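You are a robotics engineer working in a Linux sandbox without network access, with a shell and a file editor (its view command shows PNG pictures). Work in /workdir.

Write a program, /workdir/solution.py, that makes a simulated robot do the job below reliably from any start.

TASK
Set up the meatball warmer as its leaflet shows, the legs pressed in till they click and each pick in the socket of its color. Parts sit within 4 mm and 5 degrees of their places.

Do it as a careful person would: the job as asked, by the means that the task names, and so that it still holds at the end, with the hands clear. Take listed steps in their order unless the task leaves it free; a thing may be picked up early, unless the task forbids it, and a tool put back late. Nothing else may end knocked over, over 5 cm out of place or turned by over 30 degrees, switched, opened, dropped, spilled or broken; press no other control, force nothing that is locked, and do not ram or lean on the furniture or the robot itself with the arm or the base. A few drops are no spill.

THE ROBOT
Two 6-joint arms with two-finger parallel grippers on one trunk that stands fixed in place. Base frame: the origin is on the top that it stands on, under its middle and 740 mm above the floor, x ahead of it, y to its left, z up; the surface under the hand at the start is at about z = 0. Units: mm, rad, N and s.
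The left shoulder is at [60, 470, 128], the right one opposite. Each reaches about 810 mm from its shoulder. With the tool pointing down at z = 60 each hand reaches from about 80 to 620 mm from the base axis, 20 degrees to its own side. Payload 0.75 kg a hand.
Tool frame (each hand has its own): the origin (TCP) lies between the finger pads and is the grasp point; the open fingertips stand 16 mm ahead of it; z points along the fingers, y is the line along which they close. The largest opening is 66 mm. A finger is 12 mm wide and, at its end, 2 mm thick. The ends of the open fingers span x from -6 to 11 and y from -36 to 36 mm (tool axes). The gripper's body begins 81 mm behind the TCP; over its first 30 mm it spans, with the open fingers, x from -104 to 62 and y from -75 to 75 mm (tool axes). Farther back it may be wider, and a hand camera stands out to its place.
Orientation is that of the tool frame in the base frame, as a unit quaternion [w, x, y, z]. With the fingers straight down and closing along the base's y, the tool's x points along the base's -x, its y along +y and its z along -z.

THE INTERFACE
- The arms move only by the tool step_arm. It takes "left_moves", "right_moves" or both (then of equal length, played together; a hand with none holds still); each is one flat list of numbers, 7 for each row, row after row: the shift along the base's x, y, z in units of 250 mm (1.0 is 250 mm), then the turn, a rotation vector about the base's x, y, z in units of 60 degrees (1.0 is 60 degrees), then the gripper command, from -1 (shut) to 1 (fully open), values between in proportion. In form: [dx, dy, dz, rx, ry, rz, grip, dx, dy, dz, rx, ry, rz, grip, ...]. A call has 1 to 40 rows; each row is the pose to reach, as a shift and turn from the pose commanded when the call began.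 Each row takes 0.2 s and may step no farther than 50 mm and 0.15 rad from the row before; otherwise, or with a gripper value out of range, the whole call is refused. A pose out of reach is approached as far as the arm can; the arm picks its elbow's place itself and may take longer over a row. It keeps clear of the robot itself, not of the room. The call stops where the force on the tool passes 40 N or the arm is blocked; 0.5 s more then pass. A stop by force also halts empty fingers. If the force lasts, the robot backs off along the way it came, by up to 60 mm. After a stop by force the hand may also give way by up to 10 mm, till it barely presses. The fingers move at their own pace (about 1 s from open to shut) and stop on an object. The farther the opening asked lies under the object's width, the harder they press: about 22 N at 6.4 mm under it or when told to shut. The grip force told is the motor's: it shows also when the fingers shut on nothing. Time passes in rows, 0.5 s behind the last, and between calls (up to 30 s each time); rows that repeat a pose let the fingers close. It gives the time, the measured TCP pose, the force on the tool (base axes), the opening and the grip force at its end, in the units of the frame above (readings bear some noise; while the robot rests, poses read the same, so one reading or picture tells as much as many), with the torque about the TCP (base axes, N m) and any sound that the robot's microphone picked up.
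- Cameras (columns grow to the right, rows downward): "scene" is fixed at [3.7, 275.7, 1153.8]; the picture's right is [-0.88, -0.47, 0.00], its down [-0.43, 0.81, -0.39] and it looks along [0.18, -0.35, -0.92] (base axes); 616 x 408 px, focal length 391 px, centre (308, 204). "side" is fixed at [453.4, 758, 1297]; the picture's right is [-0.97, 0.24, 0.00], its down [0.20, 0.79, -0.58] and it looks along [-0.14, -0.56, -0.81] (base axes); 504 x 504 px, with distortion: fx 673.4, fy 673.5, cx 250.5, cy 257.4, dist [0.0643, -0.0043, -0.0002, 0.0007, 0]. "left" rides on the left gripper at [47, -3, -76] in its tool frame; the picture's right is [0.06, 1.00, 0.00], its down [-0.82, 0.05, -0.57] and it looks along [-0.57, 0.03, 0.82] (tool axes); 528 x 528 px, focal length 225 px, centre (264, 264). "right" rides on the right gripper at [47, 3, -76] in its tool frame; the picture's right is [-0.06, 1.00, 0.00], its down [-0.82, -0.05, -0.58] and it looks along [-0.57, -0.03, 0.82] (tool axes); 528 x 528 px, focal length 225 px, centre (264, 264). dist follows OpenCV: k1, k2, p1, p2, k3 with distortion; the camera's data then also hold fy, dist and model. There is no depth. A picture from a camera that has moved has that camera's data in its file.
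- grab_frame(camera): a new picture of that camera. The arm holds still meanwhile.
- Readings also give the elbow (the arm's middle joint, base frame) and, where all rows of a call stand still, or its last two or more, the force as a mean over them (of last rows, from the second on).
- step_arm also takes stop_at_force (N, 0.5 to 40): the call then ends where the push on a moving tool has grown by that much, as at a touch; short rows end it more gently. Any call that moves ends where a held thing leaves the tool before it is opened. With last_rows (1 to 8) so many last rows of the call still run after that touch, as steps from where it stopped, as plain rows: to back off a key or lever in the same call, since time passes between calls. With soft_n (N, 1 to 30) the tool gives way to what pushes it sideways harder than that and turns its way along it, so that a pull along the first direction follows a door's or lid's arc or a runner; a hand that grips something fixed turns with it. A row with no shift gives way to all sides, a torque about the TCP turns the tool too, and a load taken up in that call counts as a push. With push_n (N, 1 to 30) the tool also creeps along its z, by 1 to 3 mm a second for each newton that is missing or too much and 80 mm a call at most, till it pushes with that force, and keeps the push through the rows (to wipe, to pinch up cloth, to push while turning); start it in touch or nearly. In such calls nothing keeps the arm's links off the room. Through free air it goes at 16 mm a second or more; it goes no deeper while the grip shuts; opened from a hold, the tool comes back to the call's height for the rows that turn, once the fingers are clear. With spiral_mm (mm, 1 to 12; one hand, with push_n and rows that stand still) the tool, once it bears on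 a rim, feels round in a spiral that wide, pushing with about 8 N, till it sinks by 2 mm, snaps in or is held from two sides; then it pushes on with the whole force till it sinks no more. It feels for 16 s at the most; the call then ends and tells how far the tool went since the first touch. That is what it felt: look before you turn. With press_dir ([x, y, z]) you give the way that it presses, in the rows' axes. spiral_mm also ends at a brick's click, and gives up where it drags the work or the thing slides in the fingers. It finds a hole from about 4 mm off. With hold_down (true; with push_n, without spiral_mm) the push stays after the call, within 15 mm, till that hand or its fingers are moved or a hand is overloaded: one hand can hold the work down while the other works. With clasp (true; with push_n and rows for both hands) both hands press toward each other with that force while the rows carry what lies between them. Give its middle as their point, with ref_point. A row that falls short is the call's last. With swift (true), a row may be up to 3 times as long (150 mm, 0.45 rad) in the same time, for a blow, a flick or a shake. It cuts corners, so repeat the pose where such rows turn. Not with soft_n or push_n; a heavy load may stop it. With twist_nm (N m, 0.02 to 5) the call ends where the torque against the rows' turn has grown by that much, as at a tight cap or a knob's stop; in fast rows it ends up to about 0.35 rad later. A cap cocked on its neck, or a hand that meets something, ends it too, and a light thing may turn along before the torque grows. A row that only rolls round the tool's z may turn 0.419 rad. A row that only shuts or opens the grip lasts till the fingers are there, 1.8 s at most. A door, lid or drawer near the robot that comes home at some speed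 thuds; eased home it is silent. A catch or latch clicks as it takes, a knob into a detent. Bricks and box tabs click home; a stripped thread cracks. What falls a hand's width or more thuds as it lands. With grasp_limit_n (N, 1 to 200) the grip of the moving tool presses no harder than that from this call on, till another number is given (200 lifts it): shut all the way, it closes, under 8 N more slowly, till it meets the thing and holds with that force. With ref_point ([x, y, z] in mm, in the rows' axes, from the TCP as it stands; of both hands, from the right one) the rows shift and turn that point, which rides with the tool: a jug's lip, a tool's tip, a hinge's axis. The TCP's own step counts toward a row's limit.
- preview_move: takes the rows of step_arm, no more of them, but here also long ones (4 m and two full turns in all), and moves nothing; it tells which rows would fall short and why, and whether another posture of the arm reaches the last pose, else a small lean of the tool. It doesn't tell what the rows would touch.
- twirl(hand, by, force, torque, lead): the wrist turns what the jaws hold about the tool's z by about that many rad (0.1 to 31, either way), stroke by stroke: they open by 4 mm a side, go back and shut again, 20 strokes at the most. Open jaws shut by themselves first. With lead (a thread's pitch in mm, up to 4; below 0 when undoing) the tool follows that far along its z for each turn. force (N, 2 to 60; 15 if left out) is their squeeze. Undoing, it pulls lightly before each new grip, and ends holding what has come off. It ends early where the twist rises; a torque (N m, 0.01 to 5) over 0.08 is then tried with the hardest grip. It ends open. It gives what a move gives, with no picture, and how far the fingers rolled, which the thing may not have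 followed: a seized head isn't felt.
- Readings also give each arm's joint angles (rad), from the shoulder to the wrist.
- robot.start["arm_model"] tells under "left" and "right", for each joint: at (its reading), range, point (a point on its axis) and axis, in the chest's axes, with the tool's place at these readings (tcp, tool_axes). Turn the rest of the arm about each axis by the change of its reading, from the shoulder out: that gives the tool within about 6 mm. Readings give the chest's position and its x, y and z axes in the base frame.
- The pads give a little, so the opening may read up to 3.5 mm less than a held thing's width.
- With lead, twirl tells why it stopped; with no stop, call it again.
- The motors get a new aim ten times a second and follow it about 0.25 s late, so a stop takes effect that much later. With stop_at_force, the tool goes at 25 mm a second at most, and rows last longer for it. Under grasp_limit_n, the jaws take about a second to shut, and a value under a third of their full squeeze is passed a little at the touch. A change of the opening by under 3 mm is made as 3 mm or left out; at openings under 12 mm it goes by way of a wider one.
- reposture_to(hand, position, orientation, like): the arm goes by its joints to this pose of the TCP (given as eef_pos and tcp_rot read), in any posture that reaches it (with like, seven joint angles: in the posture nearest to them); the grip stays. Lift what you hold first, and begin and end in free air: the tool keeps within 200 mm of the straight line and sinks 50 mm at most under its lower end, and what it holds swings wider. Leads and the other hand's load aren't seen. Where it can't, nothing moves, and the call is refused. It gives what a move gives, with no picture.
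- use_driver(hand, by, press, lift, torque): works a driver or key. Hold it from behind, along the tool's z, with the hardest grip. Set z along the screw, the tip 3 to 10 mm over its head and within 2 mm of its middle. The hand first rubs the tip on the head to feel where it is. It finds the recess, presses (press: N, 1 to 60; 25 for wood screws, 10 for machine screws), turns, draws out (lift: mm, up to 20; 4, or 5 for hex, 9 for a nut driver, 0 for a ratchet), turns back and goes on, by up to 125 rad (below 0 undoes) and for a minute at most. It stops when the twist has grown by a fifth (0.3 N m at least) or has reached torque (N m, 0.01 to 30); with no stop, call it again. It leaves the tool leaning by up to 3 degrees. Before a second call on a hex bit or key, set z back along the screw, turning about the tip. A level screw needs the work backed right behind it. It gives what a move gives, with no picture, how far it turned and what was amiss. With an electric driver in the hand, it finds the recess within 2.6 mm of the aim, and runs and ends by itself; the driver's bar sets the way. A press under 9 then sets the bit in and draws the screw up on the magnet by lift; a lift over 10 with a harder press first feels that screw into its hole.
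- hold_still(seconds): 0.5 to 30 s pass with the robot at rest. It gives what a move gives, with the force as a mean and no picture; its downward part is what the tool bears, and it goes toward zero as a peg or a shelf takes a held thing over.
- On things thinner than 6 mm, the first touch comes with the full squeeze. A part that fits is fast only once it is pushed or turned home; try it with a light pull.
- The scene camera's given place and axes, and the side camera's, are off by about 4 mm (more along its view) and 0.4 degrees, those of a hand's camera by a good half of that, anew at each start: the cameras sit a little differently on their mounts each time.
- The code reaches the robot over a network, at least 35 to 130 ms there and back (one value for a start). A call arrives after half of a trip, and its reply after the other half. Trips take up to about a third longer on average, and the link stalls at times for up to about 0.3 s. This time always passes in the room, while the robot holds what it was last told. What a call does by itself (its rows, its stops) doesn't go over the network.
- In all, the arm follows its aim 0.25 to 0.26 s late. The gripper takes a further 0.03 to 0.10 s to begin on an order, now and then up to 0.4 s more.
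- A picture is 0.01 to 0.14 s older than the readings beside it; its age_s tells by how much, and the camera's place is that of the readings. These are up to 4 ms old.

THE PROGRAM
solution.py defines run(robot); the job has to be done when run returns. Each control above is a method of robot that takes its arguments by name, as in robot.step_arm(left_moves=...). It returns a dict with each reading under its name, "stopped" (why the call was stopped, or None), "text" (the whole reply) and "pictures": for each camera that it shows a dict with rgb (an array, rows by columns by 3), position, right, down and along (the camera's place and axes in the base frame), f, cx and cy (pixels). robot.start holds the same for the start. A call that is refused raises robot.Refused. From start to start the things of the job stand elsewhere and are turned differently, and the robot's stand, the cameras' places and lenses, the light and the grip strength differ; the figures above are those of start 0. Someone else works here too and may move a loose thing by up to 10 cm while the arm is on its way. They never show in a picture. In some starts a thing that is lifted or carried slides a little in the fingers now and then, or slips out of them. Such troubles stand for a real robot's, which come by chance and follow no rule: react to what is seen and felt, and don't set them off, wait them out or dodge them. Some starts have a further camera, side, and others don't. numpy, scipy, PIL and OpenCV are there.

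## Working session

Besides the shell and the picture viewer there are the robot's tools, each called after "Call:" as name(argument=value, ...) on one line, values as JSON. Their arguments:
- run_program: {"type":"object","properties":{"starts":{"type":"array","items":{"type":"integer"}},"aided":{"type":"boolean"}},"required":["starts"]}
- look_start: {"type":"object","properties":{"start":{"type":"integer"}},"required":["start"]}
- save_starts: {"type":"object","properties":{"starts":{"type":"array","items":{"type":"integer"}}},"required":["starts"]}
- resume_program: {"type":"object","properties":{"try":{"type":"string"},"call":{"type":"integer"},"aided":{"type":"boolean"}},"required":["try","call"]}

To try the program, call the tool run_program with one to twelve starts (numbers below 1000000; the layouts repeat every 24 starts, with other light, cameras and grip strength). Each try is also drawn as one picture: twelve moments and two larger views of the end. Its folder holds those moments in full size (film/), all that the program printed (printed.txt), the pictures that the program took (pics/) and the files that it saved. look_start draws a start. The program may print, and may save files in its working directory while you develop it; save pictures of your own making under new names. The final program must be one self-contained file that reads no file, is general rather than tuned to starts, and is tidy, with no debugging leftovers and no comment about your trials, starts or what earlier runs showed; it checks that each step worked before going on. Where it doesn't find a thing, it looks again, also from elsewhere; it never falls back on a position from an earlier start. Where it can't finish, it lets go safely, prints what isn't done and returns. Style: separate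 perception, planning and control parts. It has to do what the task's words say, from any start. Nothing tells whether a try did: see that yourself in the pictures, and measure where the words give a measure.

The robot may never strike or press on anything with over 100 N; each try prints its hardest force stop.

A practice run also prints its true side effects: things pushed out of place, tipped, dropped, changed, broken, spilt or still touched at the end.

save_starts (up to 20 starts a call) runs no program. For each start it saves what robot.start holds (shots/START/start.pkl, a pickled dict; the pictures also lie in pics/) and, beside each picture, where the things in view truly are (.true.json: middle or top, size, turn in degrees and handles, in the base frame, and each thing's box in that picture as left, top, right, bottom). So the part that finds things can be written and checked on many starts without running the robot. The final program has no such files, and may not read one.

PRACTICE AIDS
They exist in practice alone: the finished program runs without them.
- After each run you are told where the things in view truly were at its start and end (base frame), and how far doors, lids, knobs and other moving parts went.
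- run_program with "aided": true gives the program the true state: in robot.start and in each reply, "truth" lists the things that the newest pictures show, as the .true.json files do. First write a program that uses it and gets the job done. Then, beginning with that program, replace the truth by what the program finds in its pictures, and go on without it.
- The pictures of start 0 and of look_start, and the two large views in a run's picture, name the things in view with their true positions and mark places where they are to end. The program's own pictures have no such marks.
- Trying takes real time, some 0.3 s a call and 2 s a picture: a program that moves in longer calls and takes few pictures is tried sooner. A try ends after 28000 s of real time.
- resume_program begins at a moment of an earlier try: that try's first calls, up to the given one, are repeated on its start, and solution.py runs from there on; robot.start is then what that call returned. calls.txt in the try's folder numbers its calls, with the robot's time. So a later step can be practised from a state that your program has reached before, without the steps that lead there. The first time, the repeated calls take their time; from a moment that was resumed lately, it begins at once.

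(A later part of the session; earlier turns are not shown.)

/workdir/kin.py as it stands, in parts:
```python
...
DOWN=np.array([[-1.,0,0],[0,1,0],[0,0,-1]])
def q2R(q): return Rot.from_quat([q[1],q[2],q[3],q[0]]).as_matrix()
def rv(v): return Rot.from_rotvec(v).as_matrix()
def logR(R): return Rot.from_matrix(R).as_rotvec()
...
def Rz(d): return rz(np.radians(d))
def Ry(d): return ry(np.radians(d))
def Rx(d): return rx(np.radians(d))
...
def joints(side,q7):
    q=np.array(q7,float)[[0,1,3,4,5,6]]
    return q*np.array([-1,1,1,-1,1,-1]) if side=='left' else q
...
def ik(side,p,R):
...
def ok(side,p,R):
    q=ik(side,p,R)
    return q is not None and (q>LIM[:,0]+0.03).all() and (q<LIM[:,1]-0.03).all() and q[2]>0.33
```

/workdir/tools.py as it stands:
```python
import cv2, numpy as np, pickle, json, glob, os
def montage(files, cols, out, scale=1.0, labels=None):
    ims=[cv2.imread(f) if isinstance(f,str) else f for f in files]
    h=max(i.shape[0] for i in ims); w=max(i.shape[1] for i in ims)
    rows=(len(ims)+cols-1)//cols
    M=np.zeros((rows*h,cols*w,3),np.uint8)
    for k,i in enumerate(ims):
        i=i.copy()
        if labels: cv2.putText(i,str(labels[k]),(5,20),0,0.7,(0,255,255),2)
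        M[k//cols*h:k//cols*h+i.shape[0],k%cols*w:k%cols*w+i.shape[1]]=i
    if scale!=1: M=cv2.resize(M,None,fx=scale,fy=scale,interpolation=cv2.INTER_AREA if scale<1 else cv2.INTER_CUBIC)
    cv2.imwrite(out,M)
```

View /workdir/tmp/m.png

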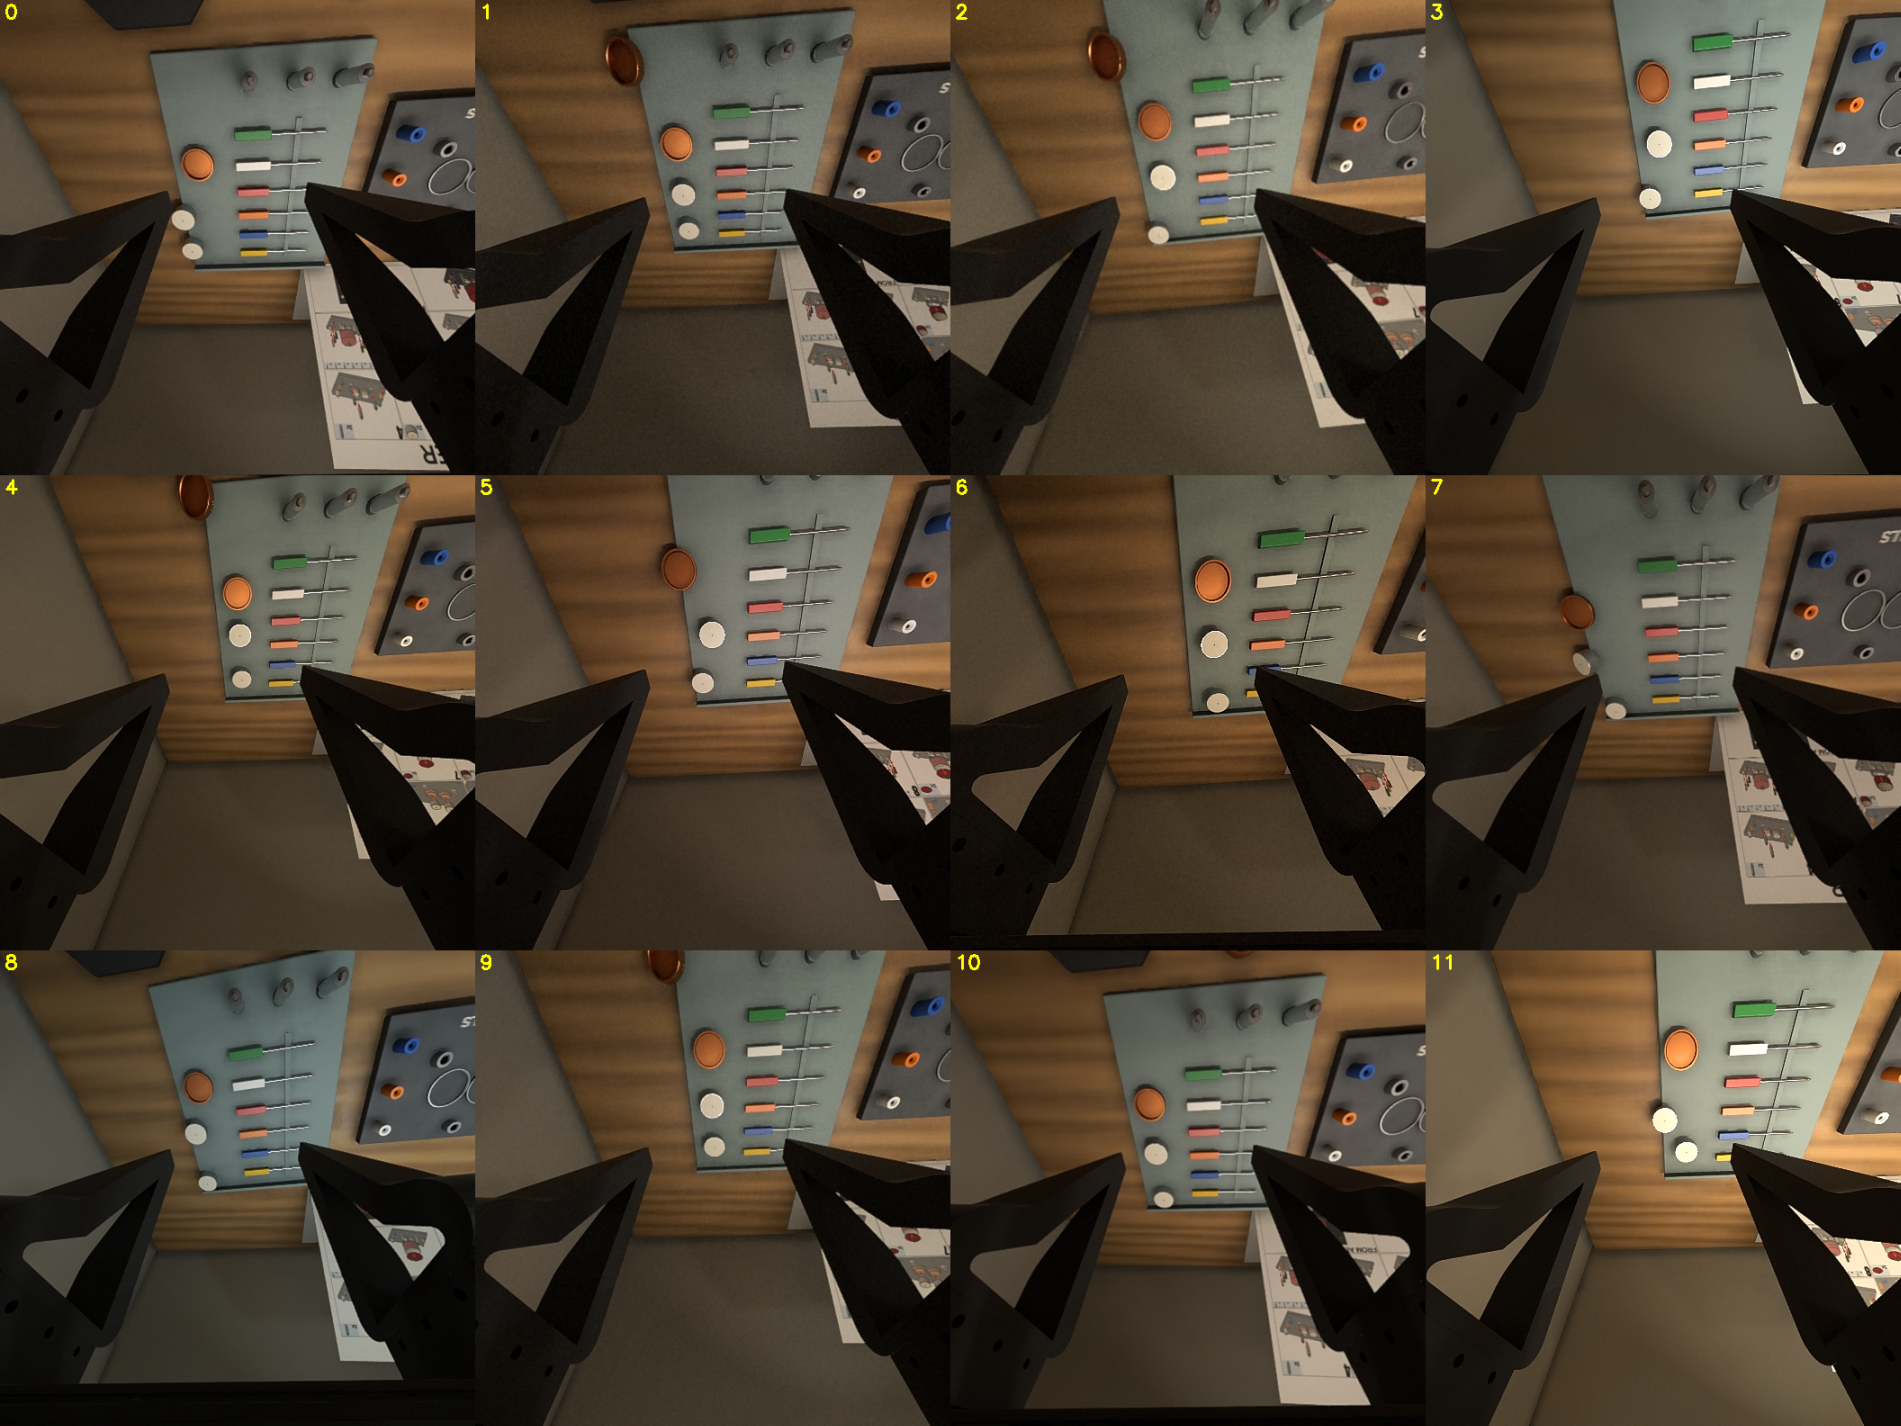

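```bash
cd /workdir; cat > lib0.py <<'E'
import time, pickle
LOG=[]
class Arm:
    def __init__(s,robot,side):
        s.r=robot; s.side=side; s.last=robot.start; s.g=1.0
        s.p,s.R=s.read()
    def read(s): return np.array(s.last[s.side+'_eef_pos'],float), q2R(s.last[s.side+'_tcp_rot'])
    def go(s,p,R=None,g=None,step=40,hold=1,quiet=False,**kw):
        p=np.array(p,float); R=s.R if R is None else R; g=s.g if g is None else g
        d=p-s.p; w=logR(R@s.R.T)
        n=int(max(1,np.ceil(np.linalg.norm(d)/step),np.ceil(np.linalg.norm(w)/0.14)))
        for i in range(1,n+1):
            if not ok(s.side,s.p+d*i/n,rv(w*i/n)@s.R):
                print('UNREACH',s.side,p,i,n,ik(s.side,s.p+d*i/n,rv(w*i/n)@s.R)); return None
        rows=[]
        for i in list(range(1,n+1))+[n]*hold:
            rows+=list(d*i/n/250)+list(w*i/n/np.radians(60))+[g]
        s.last=s.r.step_arm(**{s.side+'_moves':[float(x) for x in rows]},**kw)
        s.p,s.R,s.g=p,R,g
        rp,rR=s.read()
        if not quiet: print(s.side,'cmd',p.round(1),'err',(rp-p).round(1),np.degrees(logR(rR@R.T)).round(1),'F',s.last[s.side+'_force'],'w',s.last[s.side+'_width'],'stop',s.last['stopped'])
        LOG.append(dict(kind='move',side=s.side,cp=p,cR=R,r={k:v for k,v in s.last.items() if k!='pictures'}))
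        if s.last['stopped']: s.p,s.R=rp,rR
        return s.last
    def snap(s,tag='',cam=None):
        cam=cam or s.side
        r=s.r.grab_frame(camera=cam)
        LOG.append(dict(kind='pic',tag=tag,side=s.side,cam=cam,pic=r['pictures'][cam],truth=r.get('truth'),r={k:v for k,v in s.last.items() if k!='pictures'},cp=s.p,cR=s.R))
def save(): pickle.dump(LOG,open('log.pkl','wb'))
E
cat kin.py lib0.py > solution.py; cat >> solution.py <<'E'
def run(robot):
    L=Arm(robot,'left'); Rr=Arm(robot,'right')
    rng=np.random.default_rng(1)
    def view(A,t,h,yaw,pitch,roll=0,tag=''):
        R=Rz(yaw)@Ry(-pitch)@Rx(roll)@DOWN
        d=R@np.array([-0.2,0,0.98])
        cam=np.array(t)-d*h
        p=cam-R@[47,0,-76]
        if p[2]<75: p[2]=75
        if not ok(A.side,p,R): return False
        if A.go(p,R) is None: return False
        A.snap(tag); return True
    try:
        for A,sg in ((Rr,1),(L,-1)):
            A.go([330,-sg*330,200],DOWN)
            A.go([330,-sg*100,200],DOWN)
            n=0
            while n<26:
                n+=view(A,[345+rng.uniform(-30,30),-sg*rng.uniform(-20,50),15],rng.uniform(150,290),sg*rng.uniform(-30,110),rng.uniform(-5,45),rng.uniform(-15,15),'board')
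            A.go([330,-sg*100,200],DOWN)
            A.go([380,-sg*100,200],Ry(-40)@DOWN)
            for g in (0.5,0,-0.3,-0.6,-1,1):
                A.go(A.p,g=g,hold=5); A.snap('fing')
            A.go([330,-sg*300,200],DOWN)
            if sg==1:
                for t,h,yaw,pitch in (([219,-255,50],140,0,0),([219,-255,50],150,0,30),([219,-310,50],170,90,40),([354,-322,16],160,0,0),([354,-322,16],150,90,20),([354,-290,16],130,0,20),([309,-440,17],150,0,0),([309,-440,17],140,0,30),([393,-476,20],150,0,0),([393,-476,20],140,0,35)):
                    view(A,t,h,yaw,pitch,0,'part')
            else:
                for t,h,yaw,pitch in (([239,340,15],200,0,0),([239,340,15],150,0,0),([239,340,15],170,-60,25),([239,340,15],160,-30,35),([314,180,30],200,0,0),([314,180,30],170,-60,35),([434,280,50],240,0,0),([434,280,50],220,0,35),([434,280,50],220,-60,35)):
                    view(A,t,h,yaw,pitch,0,'part')
            A.go([330,-sg*420,230],DOWN)
    finally: save()
E
```

```text
(no output)
```

Call:
run_program(starts=[0,24,48], aided=true)

```text
start 0: the program ran to its end; ended at 212 s after 178 calls; force stops 0; side effects: none; picture: runs/005_start0/film.png
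truly, at the start (base frame, mm): candle cup middle [122.0, -248.0, 7.0], turned -115.0 degrees; tea light middle [393.0, -476.0, 21.0], turned -21.0 degrees; candle cup middle [309.0, -440.0, 17.0], turned 90.0 degrees; tea light middle [458.0, -472.0, 21.0], turned -166.0 degrees; pot ring middle [239.0, 340.0, 15.0], turned -67.0 degrees; small pot middle [434.0, 280.0, 45.0], turned -90.0 degrees; pot lid middle [314.0, 180.0, 31.0], turned 90.0 degrees; green pick middle [274.0, -322.0, 16.0], turned -101.0 degrees; white pick middle [314.0, -322.0, 16.0], turned -101.0 degrees; red pick middle [354.0, -322.0, 16.0], turned -101.0 degrees; orange pick middle [394.0, -322.0, 16.0], turned -101.0 degrees; blue pick middle [434.0, -322.0, 16.0], turned -101.0 degrees; yellow pick middle [474.0, -322.0, 16.0], turned -101.0 degrees; leg middle [219.0, -255.0, 46.0], turned 90.0 degrees; leg middle [219.0, -310.0, 46.0], turned 90.0 degrees; leg middle [219.0, -365.0, 46.0], turned 90.0 degrees
truly, at the end (base frame, mm): candle cup middle [122.0, -248.0, 7.0], turned -115.0 degrees; tea light middle [393.0, -476.0, 21.0], turned -21.0 degrees; candle cup middle [309.0, -440.0, 17.0], turned 90.0 degrees; tea light middle [458.0, -472.0, 21.0], turned -166.0 degrees; pot ring middle [239.0, 340.0, 15.0], turned -67.0 degrees; small pot middle [434.0, 280.0, 45.0], turned -90.0 degrees; pot lid middle [314.0, 180.0, 31.0], turned 90.0 degrees; green pick middle [274.0, -322.0, 16.0], turned -101.0 degrees; white pick middle [314.0, -322.0, 16.0], turned -101.0 degrees; red pick middle [354.0, -322.0, 16.0], turned -101.0 degrees; orange pick middle [394.0, -322.0, 16.0], turned -101.0 degrees; blue pick middle [434.0, -322.0, 16.0], turned -101.0 degrees; yellow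 pick middle [474.0, -322.0, 16.0], turned -101.0 degrees; leg middle [219.0, -255.0, 46.0], turned 90.0 degrees; leg middle [219.0, -310.0, 46.0], turned 90.0 degrees; leg middle [219.0, -365.0, 46.0], turned 90.0 degrees
8  -2.1  92. ] err [25.3 13.5 -5.2] [  4.6   2.8 -15.7] F [-1.7, 9.8, 1.0] w 65.9 stop None
left cmd [326.2  17.2 170. ] err [26.8  9.9 -6.7] [ -7.6  -1.2 -13.4] F [-8.7, 10.5, -3.0] w 65.9 stop None
left cmd [293.7  -5.7 190.7] err [29.   7.2 -5.5] [ -4.6   8.4 -13. ] F [-9.9, 18.1, -5.8] w 65.9 stop None
left cmd [346.6   5.9 195.4] err [ 2.5  3.6 -8.6] [ 3.7  5.2 25.6] F [-4.6, 6.9, -0.2] w 65.9 stop None
left cmd [294.1  23.6 147.3] err [  3.1   5.7 -18.2] [-3.3 11.4 23.2] F [7.3, -13.3, 0.2] w 65.9 stop None
left cmd [330. 100. 200.] err [  3.4   6.  -15.1] [-1.2  5.3 25. ] F [-2.8, 3.7, -5.0] w 65.9 stop None
left cmd [380. 100. 200.] err [  3.3   3.7 -15.5] [-16.8   5.7  18.1] F [6.6, -11.3, 2.2] w 65.9 stop None
left cmd [380. 100. 200.] err [  2.8   3.7 -15.8] [-16.8   5.5  17.7] F [5.9, -10.8, 1.6] w 50.0 stop None
left cmd [380. 100. 200.] err [  2.5   3.6 -15.9] [-16.9   5.7  17.8] F [3.7, -8.1, 0.0] w 33.1 stop None
left cmd [380. 100. 200.] err [  2.8   4.1 -15.3] [-17.    5.6  18. ] F [6.4, -10.1, 0.8] w 23.0 stop None
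left cmd [380. 100. 200.] err [  2.3   4.1 -15.2] [-16.9   5.6  17.8] F [3.4, -6.0, -1.2] w 13.0 stop None
left cmd [380. 100. 200.] err [  2.1   4.9 -14.9] [-16.7   5.6  18. ] F [0.1, 0.7, -3.8] w 0.0 stop None
left cmd [380. 100. 200.] err [  2.3   4.4 -14.1] [-17.    5.5  17.9] F [-0.4, -0.5, -2.6] w 65.5 stop None
left cmd [330. 300. 200.] err [ 5.5  3.3 -7.4] [-2.2  5.7 25.1] F [6.5, -3.2, 0.7] w 65.5 stop None
left cmd [246. 340. 135.] err [ 1.4  3.5 -3.7] [-2.3  5.7 25.1] F [7.4, -3.5, 1.8] w 65.5 stop None
left cmd [256. 340.  86.] err [-0.6  5.1  0.2] [-2.8  5.1 25.1] F [0.0, -0.4, 4.0] w 65.5 stop None
left cmd [225.7 363.  102.6] err [ 2.4  3.8 -3.1] [-2.2 14.2 21.8] F [6.8, -3.4, -0.3] w 65.5 stop None
left cmd [209.5 357.   89.8] err [ 2.8  4.4 -3.6] [-11.9  13.1  19.2] F [4.6, -1.9, 1.0] w 65.5 stop None
left cmd [321. 180. 150.] err [-0.7  7.2 -8.9] [-2.1  5.2 25.1] F [-6.7, 6.5, -1.7] w 65.5 stop None
left cmd [293.3 215.8 111.7] err [-0.9  5.7 -7.6] [-3.1 17.6 19.1] F [6.0, -5.8, -1.5] w 65.5 stop None
left cmd [433.  280.  209.2] err [ 0.5  7.1 -5. ] [-2.3  5.6 25.2] F [-9.6, 4.6, -3.1] w 65.5 stop None
left cmd [356.4 280.  166.1] err [ 1.3  6.1 -7.6] [-15.7   5.8  19.5] F [7.7, -6.2, 1.8] w 65.5 stop None
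left cmd [395.2 347.2 166.1] err [-2.3  5.7 -6. ] [-3.7 17.7 19.1] F [-7.0, 0.2, -2.0] w 65.5 stop None
left cmd [330. 420. 230.] err [-2.3  1.9 -6.4] [-2.9  5.7 24.7] F [-6.5, 0.5, -5.4] w 65.5 stop None

start 24: the program ran to its end; ended at 209 s after 178 calls; force stops 0; side effects: none; picture: runs/005_start24/film.png
truly, at the start (base frame, mm): candle cup middle [122.0, -248.0, 7.0], turned -115.0 degrees; tea light middle [393.0, -476.0, 21.0], turned -21.0 degrees; candle cup middle [309.0, -440.0, 17.0], turned 90.0 degrees; tea light middle [458.0, -472.0, 21.0], turned -166.0 degrees; pot ring middle [239.0, 340.0, 15.0], turned -67.0 degrees; small pot middle [434.0, 280.0, 45.0], turned -90.0 degrees; pot lid middle [314.0, 180.0, 31.0], turned 90.0 degrees; green pick middle [274.0, -323.0, 16.0], turned -101.0 degrees; white pick middle [314.0, -323.0, 16.0], turned -101.0 degrees; red pick middle [354.0, -323.0, 16.0], turned -101.0 degrees; orange pick middle [394.0, -323.0, 16.0], turned -101.0 degrees; blue pick middle [434.0, -323.0, 16.0], turned -101.0 degrees; yellow pick middle [474.0, -323.0, 16.0], turned -101.0 degrees; leg middle [219.0, -255.0, 46.0], turned 90.0 degrees; leg middle [219.0, -310.0, 46.0], turned 90.0 degrees; leg middle [219.0, -365.0, 46.0], turned 90.0 degrees
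truly, at the end (base frame, mm): candle cup middle [122.0, -248.0, 7.0], turned -115.0 degrees; tea light middle [393.0, -476.0, 21.0], turned -21.0 degrees; candle cup middle [309.0, -440.0, 17.0], turned 90.0 degrees; tea light middle [458.0, -472.0, 21.0], turned -166.0 degrees; pot ring middle [239.0, 340.0, 15.0], turned -67.0 degrees; small pot middle [434.0, 280.0, 45.0], turned -90.0 degrees; pot lid middle [314.0, 180.0, 31.0], turned 90.0 degrees; green pick middle [274.0, -323.0, 16.0], turned -101.0 degrees; white pick middle [314.0, -323.0, 16.0], turned -101.0 degrees; red pick middle [354.0, -323.0, 16.0], turned -101.0 degrees; orange pick middle [394.0, -323.0, 16.0], turned -101.0 degrees; blue pick middle [434.0, -323.0, 16.0], turned -101.0 degrees; yellow pick middle [474.0, -323.0, 16.0], turned -101.0 degrees; leg middle [219.0, -255.0, 46.0], turned 90.0 degrees; leg middle [219.0, -310.0, 46.0], turned 90.0 degrees; leg middle [219.0, -365.0, 46.0], turned 90.0 degrees
md [255.8  -2.1  92. ] err [25.1 12.9 -3.2] [  4.4   2.4 -16. ] F [-2.0, 9.6, 0.1] w 66.1 stop None
left cmd [326.2  17.2 170. ] err [26.4 12.7 -3.7] [ -7.6  -1.3 -13.6] F [-8.1, 8.7, -3.5] w 66.1 stop None
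left cmd [293.7  -5.7 190.7] err [26.3  9.2 -3.7] [ -4.4   8.3 -13.3] F [-8.9, 17.0, -6.8] w 66.1 stop None
left cmd [346.6   5.9 195.4] err [ 0.6  4.8 -6.8] [ 4.1  5.6 22.7] F [-4.9, 6.9, -0.7] w 66.1 stop None
left cmd [294.1  23.6 147.3] err [  1.3   6.  -16. ] [-2.6 10.9 20.2] F [7.0, -12.6, 0.6] w 66.1 stop None
left cmd [330. 100. 200.] err [  0.9   6.1 -13.5] [-1.7  5.3 22.4] F [-2.4, 3.7, -4.5] w 66.1 stop None
left cmd [380. 100. 200.] err [  1.6   5.  -14.5] [-15.2   5.8  15.5] F [6.1, -10.8, 1.3] w 66.1 stop None
left cmd [380. 100. 200.] err [  1.5   4.7 -14.1] [-15.5   5.7  15.2] F [5.5, -7.8, -0.6] w 50.0 stop None
left cmd [380. 100. 200.] err [  1.5   4.9 -13.8] [-15.5   5.6  15.2] F [5.2, -8.0, -0.4] w 32.9 stop None
left cmd [380. 100. 200.] err [  1.6   5.3 -13.4] [-15.4   5.5  15.4] F [4.1, -5.0, -1.7] w 23.0 stop None
left cmd [380. 100. 200.] err [  1.9   5.7 -13. ] [-15.6   5.3  15.5] F [3.8, -6.8, 0.0] w 13.0 stop None
left cmd [380. 100. 200.] err [  1.5   5.7 -13. ] [-15.3   5.6  15.2] F [3.4, -6.5, -0.9] w 0.0 stop None
left cmd [380. 100. 200.] err [  1.7   6.2 -13. ] [-15.2   5.5  15.5] F [-1.5, 1.8, 0.0] w 65.5 stop None
left cmd [330. 300. 200.] err [ 3.1  4.8 -6.1] [-2.9  5.8 22.5] F [8.8, -5.4, 1.6] w 65.5 stop None
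left cmd [246. 340. 135.] err [ 2.7  7.3 -1.1] [-3.   5.7 22.7] F [6.4, -3.6, 1.7] w 65.5 stop None
left cmd [256. 340.  86.] err [2.  6.5 2.2] [-3.2  5.  22.2] F [0.5, -1.4, 4.4] w 65.5 stop None
left cmd [225.7 363.  102.6] err [ 2.   5.6 -0.4] [-1.8 13.6 19. ] F [6.7, -2.6, -0.6] w 65.5 stop None
left cmd [209.5 357.   89.8] err [1.4 7.3 0.1] [-10.7  12.5  16.6] F [5.0, -0.7, 2.5] w 65.5 stop None
left cmd [321. 180. 150.] err [-1.9  6.9 -5.5] [-2.5  5.2 22. ] F [-6.9, 6.5, -2.7] w 65.5 stop None
left cmd [293.3 215.8 111.7] err [ 0.8  6.1 -5.7] [-2.4 16.8 16.4] F [7.2, -6.0, 0.3] w 65.5 stop None
left cmd [433.  280.  209.2] err [-0.8  6.1 -6.2] [-3.   5.4 22.3] F [-9.5, 4.5, -4.3] w 65.5 stop None
left cmd [356.4 280.  166.1] err [ 1.4  8.  -6.4] [-14.7   6.1  16.8] F [6.7, -5.2, 1.2] w 65.5 stop None
left cmd [395.2 347.2 166.1] err [-1.5  5.5 -5.2] [-3.3 17.  16.3] F [-7.2, -0.6, -2.3] w 65.5 stop None
left cmd [330. 420. 230.] err [-1.4  6.  -4.2] [-3.2  5.7 22.1] F [-7.1, 0.5, -5.0] w 65.5 stop None

start 48: the program ran to its end; ended at 217 s after 178 calls; force stops 0; side effects: none; picture: runs/005_start48/film.png
truly, at the start (base frame, mm): candle cup middle [122.0, -248.0, 7.0], turned -115.0 degrees; tea light middle [393.0, -476.0, 21.0], turned -21.0 degrees; candle cup middle [309.0, -440.0, 17.0], turned 90.0 degrees; tea light middle [458.0, -472.0, 21.0], turned -166.0 degrees; pot ring middle [239.0, 340.0, 15.0], turned -67.0 degrees; small pot middle [434.0, 280.0, 45.0], turned -90.0 degrees; pot lid middle [314.0, 180.0, 31.0], turned 90.0 degrees; green pick middle [274.0, -322.0, 16.0], turned -101.0 degrees; white pick middle [314.0, -322.0, 16.0], turned -101.0 degrees; red pick middle [354.0, -322.0, 16.0], turned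 -101.0 degrees; orange pick middle [394.0, -322.0, 16.0], turned -101.0 degrees; blue pick middle [434.0, -322.0, 16.0], turned -101.0 degrees; yellow pick middle [474.0, -322.0, 16.0], turned -101.0 degrees; leg middle [219.0, -255.0, 46.0], turned 90.0 degrees; leg middle [219.0, -310.0, 46.0], turned 90.0 degrees; leg middle [219.0, -365.0, 46.0], turned 90.0 degrees
truly, at the end (base frame, mm): candle cup middle [122.0, -248.0, 7.0], turned -115.0 degrees; tea light middle [393.0, -476.0, 21.0], turned -21.0 degrees; candle cup middle [309.0, -440.0, 17.0], turned 90.0 degrees; tea light middle [458.0, -472.0, 21.0], turned -166.0 degrees; pot ring middle [239.0, 340.0, 15.0], turned -67.0 degrees; small pot middle [434.0, 280.0, 45.0], turned -90.0 degrees; pot lid middle [314.0, 180.0, 31.0], turned 90.0 degrees; green pick middle [274.0, -322.0, 16.0], turned -101.0 degrees; white pick middle [314.0, -322.0, 16.0], turned -101.0 degrees; red pick middle [354.0, -322.0, 16.0], turned -101.0 degrees; orange pick middle [394.0, -322.0, 16.0], turned -101.0 degrees; blue pick middle [434.0, -322.0, 16.0], turned -101.0 degrees; yellow pick middle [474.0, -322.0, 16.0], turned -101.0 degrees; leg middle [219.0, -255.0, 46.0], turned 90.0 degrees; leg middle [219.0, -310.0, 46.0], turned 90.0 degrees; leg middle [219.0, -365.0, 46.0], turned 90.0 degrees
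 -2.1  92. ] err [26.1 12.3 -3.6] [  4.2   2.4 -15.2] F [-1.8, 9.2, -0.6] w 66.1 stop None
left cmd [326.2  17.2 170. ] err [28.2 11.7 -5.3] [ -7.4  -1.2 -12.8] F [-8.2, 10.6, -3.1] w 66.1 stop None
left cmd [293.7  -5.7 190.7] err [26.4  8.3 -4.2] [ -4.3   8.1 -12.7] F [-9.3, 18.9, -7.7] w 66.1 stop None
left cmd [346.6   5.9 195.4] err [ 0.1  3.1 -5.9] [ 3.7  4.8 26.4] F [-3.4, 6.2, -1.3] w 66.1 stop None
left cmd [294.1  23.6 147.3] err [ -0.1   4.1 -15.5] [-3.2 11.2 24. ] F [7.2, -13.9, 0.3] w 66.1 stop None
left cmd [330. 100. 200.] err [ -0.2   3.8 -13.6] [-0.8  5.7 26. ] F [-2.8, 3.3, -5.1] w 66.1 stop None
left cmd [380. 100. 200.] err [ -0.4   2.4 -14.1] [-17.    5.6  18.9] F [6.0, -11.9, 1.1] w 66.1 stop None
left cmd [380. 100. 200.] err [ -0.9   2.5 -14. ] [-17.1   5.6  18.6] F [3.1, -4.6, -1.8] w 49.9 stop None
left cmd [380. 100. 200.] err [ -1.1   3.3 -13.4] [-16.9   5.6  18.7] F [1.3, -2.2, -2.7] w 33.1 stop None
left cmd [380. 100. 200.] err [ -1.    2.8 -13.1] [-17.3   5.6  18.7] F [4.3, -8.9, 0.9] w 22.9 stop None
left cmd [380. 100. 200.] err [ -1.1   3.7 -12.8] [-17.    5.6  18.9] F [-0.2, 1.1, -3.8] w 13.0 stop None
left cmd [380. 100. 200.] err [ -0.4   3.6 -12.3] [-17.    5.5  18.7] F [1.3, -3.0, -1.2] w 0.0 stop None
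left cmd [380. 100. 200.] err [ -0.1   3.7 -11.8] [-17.2   5.4  18.8] F [5.1, -7.5, 1.0] w 65.5 stop None
left cmd [330. 300. 200.] err [ 1.5  2.8 -4.9] [-1.7  5.3 26.4] F [8.0, -3.7, 0.8] w 65.5 stop None
left cmd [246. 340. 135.] err [ 0.9  4.9 -3. ] [-1.9  5.3 26.5] F [6.1, -2.7, 1.6] w 65.5 stop None
left cmd [256. 340.  86.] err [ 0.5  4.4 -0.3] [-2.4  4.9 26.2] F [-0.3, -0.7, 4.2] w 65.5 stop None
left cmd [225.7 363.  102.6] err [-0.   4.3 -1.2] [-2.2 14.2 22.4] F [6.5, -2.0, 1.1] w 65.5 stop None
left cmd [209.5 357.   89.8] err [-1.2  4.7  0.2] [-12.   13.1  20.1] F [3.3, -1.2, 3.7] w 65.5 stop None
left cmd [321. 180. 150.] err [-2.4  7.2 -5.4] [-1.6  4.9 25.7] F [-7.4, 6.6, -2.5] w 65.5 stop None
left cmd [293.3 215.8 111.7] err [-1.3  4.4 -5.8] [-3.3 18.1 20.1] F [6.0, -5.2, -0.3] w 65.5 stop None
left cmd [433.  280.  209.2] err [-1.8  4.1 -4.7] [-1.9  5.6 25.9] F [-10.2, 4.3, -5.0] w 65.5 stop None
left cmd [356.4 280.  166.1] err [-1.2  5.2 -6.5] [-16.3   5.9  20.5] F [6.8, -4.8, 0.1] w 65.5 stop None
left cmd [395.2 347.2 166.1] err [-4.1  3.7 -4.8] [-3.9 18.2 20.1] F [-7.2, 0.6, -2.3] w 65.5 stop None
left cmd [330. 420. 230.] err [-2.8  3.  -3.4] [-2.3  5.6 26. ] F [-5.8, -0.2, -5.3] w 65.5 stop None
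```

```bash
cd /workdir; ls runs/005_start0; python3 -c "
from kin import *
import pickle
L=pickle.load(open('runs/005_start0/log.pkl','rb'))
for e in L:
    if e['kind']=='move':
        s=e['side']; r=e['r']
        ex=[l for l in r['text'].split('\n') if not l.startswith(('clock','left_','right_','chest','left j','right j','truth'))]
        q=joints(s,r[s+'_joint angles']); qc=ik(s,e['cp'],e['cR'])
        if s=='right' and r['clock']>60 and not ex: continue
        if s=='left' and not ex: continue
        print(s,r['clock'],qc.round(2),np.degrees(q-qc).round(2),(r[s+'_eef_pos']-e['cp']).round(1),[x[:300] for x in ex])
"
```

```text
calls.txt
film
film.png
log.pkl
pics
printed.txt
solution.py
right 1.4 [ 0.48 -0.18  1.86  0.    1.46  0.48] [-0.59 -0.31  0.33  0.    0.75 -0.59] [-2.5 -4.8  0.4] []
right 3.4 [0.94 0.35 1.19 0.   1.6  0.94] [ 0.03 -0.    1.11  0.   -0.51 -0.19] [-1.1 -1.9 -5. ] []
right 6.8 [ 0.93  0.45  1.36  0.12  1.19 -0.9 ] [-0.15 -0.01  0.2   0.36  0.46 -0.65] [-1.1 -2.4 -0.6] []
right 11.1 [ 1.32  0.78  0.76 -0.57  1.69  1.73] [ 0.04  0.2   1.   -0.32 -0.18 -0.17] [ 0.2 -2.4 -5.4] []
right 13.8 [ 1.04  0.61  1.01 -0.06  1.52  0.45] [-0.15  0.05  1.12 -0.02 -1.    0.09] [ 0.6 -1.5 -6. ] []
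right 15.7 [ 1.15  0.14  1.64 -0.16  0.97  1.01] [-0.18  1.35  0.06  0.24 -0.16 -0.34] [  0.7   0.5 -10.6] []
right 17.2 [0.85 0.4  1.28 0.16 1.27 0.66] [-0.09  0.03  0.44 -0.43 -0.11  0.34] [ 0.9 -3.  -2.6] []
right 20.1 [ 0.76  0.38  1.39  0.47  1.18 -0.8 ] [-0.21  0.38  0.53  0.46  0.24 -0.36] [-1.8 -1.9 -5.5] []
right 23.4 [ 1.35  0.39  1.43 -0.52  1.24  1.83] [-0.9  -1.28  2.59  0.19 -2.87 -4.74] [ 4.3 -4.4 -2.8] ["right hand out of reach, approached as far as the arm can: row 13 (row 13: the arm would meet the robot's body; short by 6.0 mm and 0.07 rad)"]
right 25.9 [1.   0.16 1.55 0.04 1.05 0.24] [-2.    1.21  0.09  3.43  0.31 -7.31] [  4.9  -3.7 -10.9] []
right 28.2 [ 0.89  0.53  0.98  0.18  1.64 -0.5 ] [-1.32  2.24 -2.77  1.81  3.05 -4.3 ] [ 3.8 -3.2 -2.8] []
right 30.1 [ 0.73  0.05  1.9   0.69  0.82 -1.23] [-1.3   3.17 -3.13 -0.35  4.53 -3.95] [ 5.3 -1.2 -8.3] []
right 31.6 [ 1.08  0.03  1.97 -0.04  0.49 -0.09] [ -2.73   1.79  -1.75   8.49   2.34 -13.52] [ 7.3 -1.2 -6.5] []
right 33.9 [ 1.    0.53  0.9   0.03  1.67 -0.83] [-1.43  3.48 -5.43  1.59  4.94 -4.48] [ 6.6 -2.8 -2.5] []
right 38.2 [ 1.3   0.46  1.29 -0.55  1.29  1.84] [-1.05 -1.48  3.2  -0.08 -3.47 -4.17] [ 6.4 -5.3 -3.9] []
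right 39.9 [ 1.35  0.45  1.32 -0.61  1.39  1.44] [-1.25 -0.64  1.82  0.94 -3.04 -4.62] [ 7.1 -1.7 -5.8] []
right 42.6 [ 0.99  0.12  1.84  0.13  0.7  -0.33] [-1.89  1.86 -1.63  3.76  2.53 -8.47] [ 5.6 -2.2 -7.2] []
right 45.1 [ 1.26  0.44  1.17 -0.41  1.44  1.01] [-1.51 -1.21  2.11  2.04 -2.36 -5.43] [ 5.2 -4.3 -2.6] []
right 47.0 [ 1.02  0.61  1.04 -0.11  1.33  1.38] [-0.84 -1.13  2.82  0.74 -2.7  -5.05] [ 3.8 -5.3 -4.3] []
right 49.3 [ 1.19  0.36  1.51 -0.41  0.94  0.88] [-1.73  1.08  0.58  3.24 -1.47 -6.83] [  5.4  -4.  -14.5] []
right 50.6 [ 1.17  0.32  1.34 -0.27  1.32  0.86] [-1.4   0.57  2.13  2.16 -2.23 -6.11] [  4.   -3.8 -18. ] []
right 52.0 [ 1.12  0.53  1.16 -0.12  1.3   0.9 ] [-1.09 -0.67  2.51  1.72 -2.3  -5.64] [ 2.4 -4.6 -6.7] []
right 54.7 [ 0.63  0.29  1.44  0.47  1.25 -0.86] [-1.25  2.3  -2.77  0.95  3.83 -4.49] [ 4.6 -4.4 -2.6] []
right 57.0 [ 1.09  0.77  0.84 -0.22  1.52  0.44] [-1.22 -0.43  1.    2.68 -0.57 -5.61] [ 1.8 -3.7 -2. ] []
right 59.1 [ 1.03  0.22  1.71 -0.08  0.81 -0.24] [-1.66  1.97 -1.55  3.65  2.21 -7.88] [ 3.4 -2.9 -9.9] []
left 120.8 [-1.39  0.26  1.65  0.63  1.   -1.27] [ 2.92  2.03 -0.69 -4.31 -1.8   6.21] [ 12.3   0.9 -17.7] ["left hand out of reach, approached as far as the arm can: row 3 (row 3: the arm would meet the robot's body; short by 16.0 mm and 0.07 rad)"]
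left 162.6 [-1.45  0.45  1.61  0.93  1.03 -2.02] [  6.5   -5.29   7.83  -2.13 -14.61  18.36] [25.3 13.5 -5.2] ["left hand out of reach, approached as far as the arm can: row 13 (row 13: the arm would meet the robot's body; short by 8.0 mm and 0.122 rad)"]
left 168.5 [-1.03  0.68  0.65  0.03  1.72  0.48] [  0.96  12.36 -21.87  -1.6   15.83 -24.75] [ 2.5  3.6 -8.6] ['left hand out of reach, approached as far as the arm can: row 6 (row 6: the arm is stretched; short by 6.0 mm and 0.122 rad)']
```

```bash
cd /workdir; cat >> tools.py <<'E'
def pics(run,tag=None,side=None):
    return [e for e in pickle.load(open(f'runs/{run}/log.pkl','rb')) if e['kind']=='pic' and (tag is None or e['tag']==tag) and (side is None or e['cam']==side)]
def bgr(e): return np.ascontiguousarray(e['pic']['rgb'][:,:,::-1])
E
python3 -c "
from tools import *
P=pics('005_start0','part')
montage([bgr(e)[:330] for e in P][:19],4,'tmp/m.png',labels=range(19),scale=0.95)
"
```

```text
(no output)
```

View /workdir/tmp/m.png

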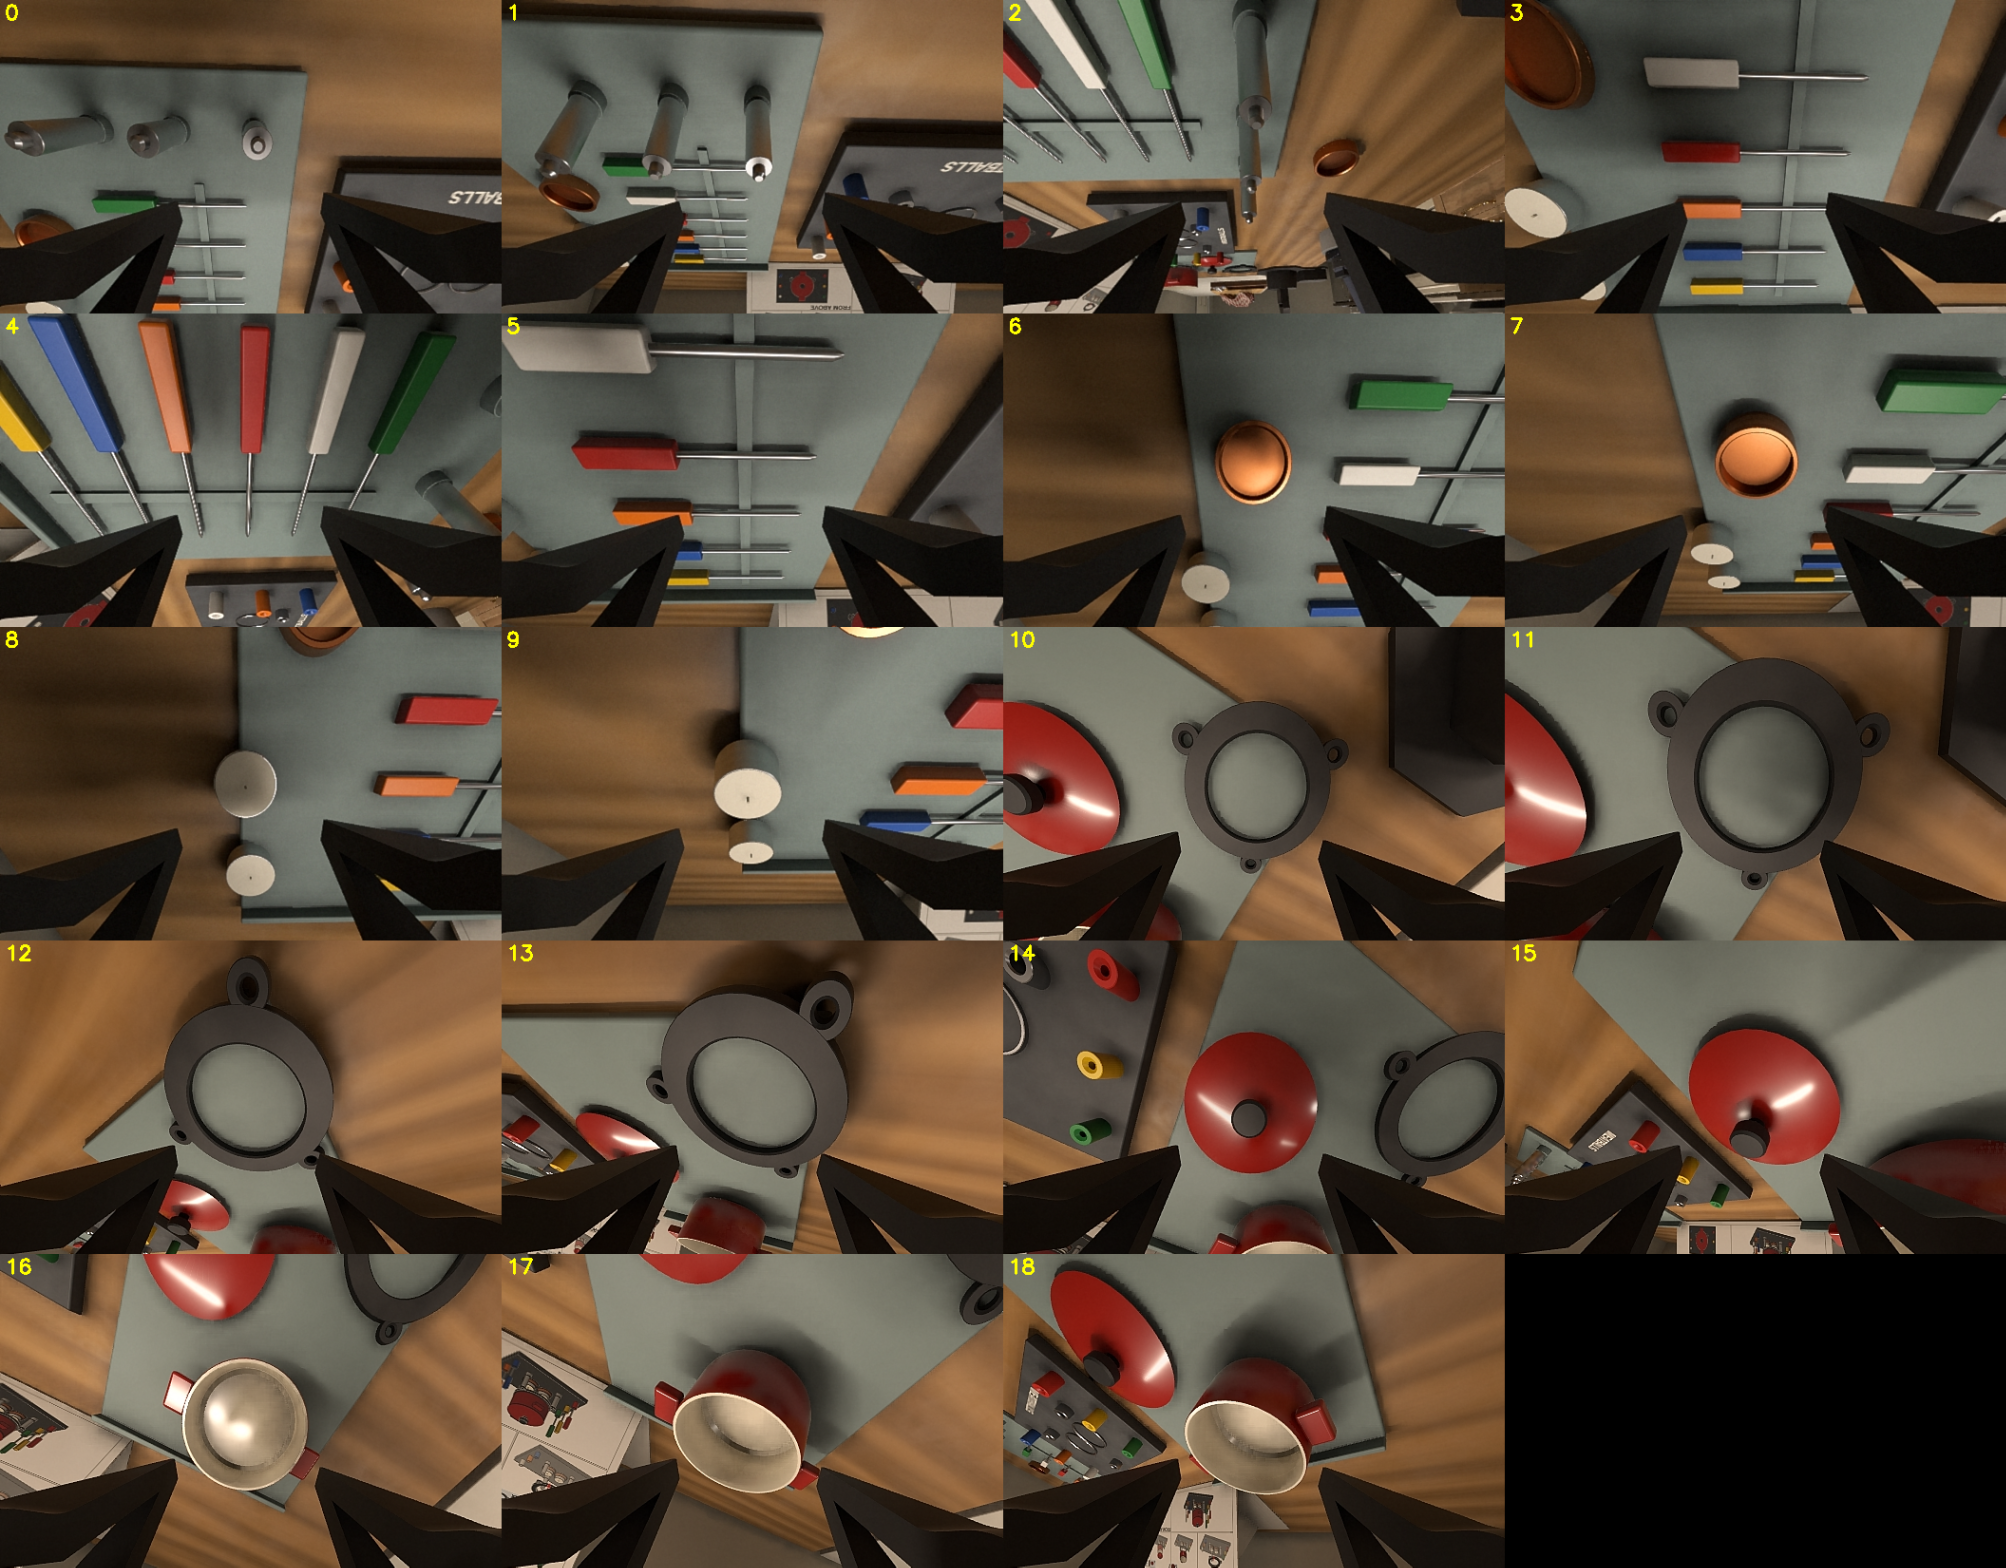

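```bash
cd /workdir; python3 -c "
from tools import *
P=pics('005_start0','board'); F=pics('005_start0','fing','right')
montage([bgr(e) for e in P[:4]+P[27:29]+F],4,'tmp/m.png',labels=range(19),scale=0.95)
"
```

```text
(no output)
```

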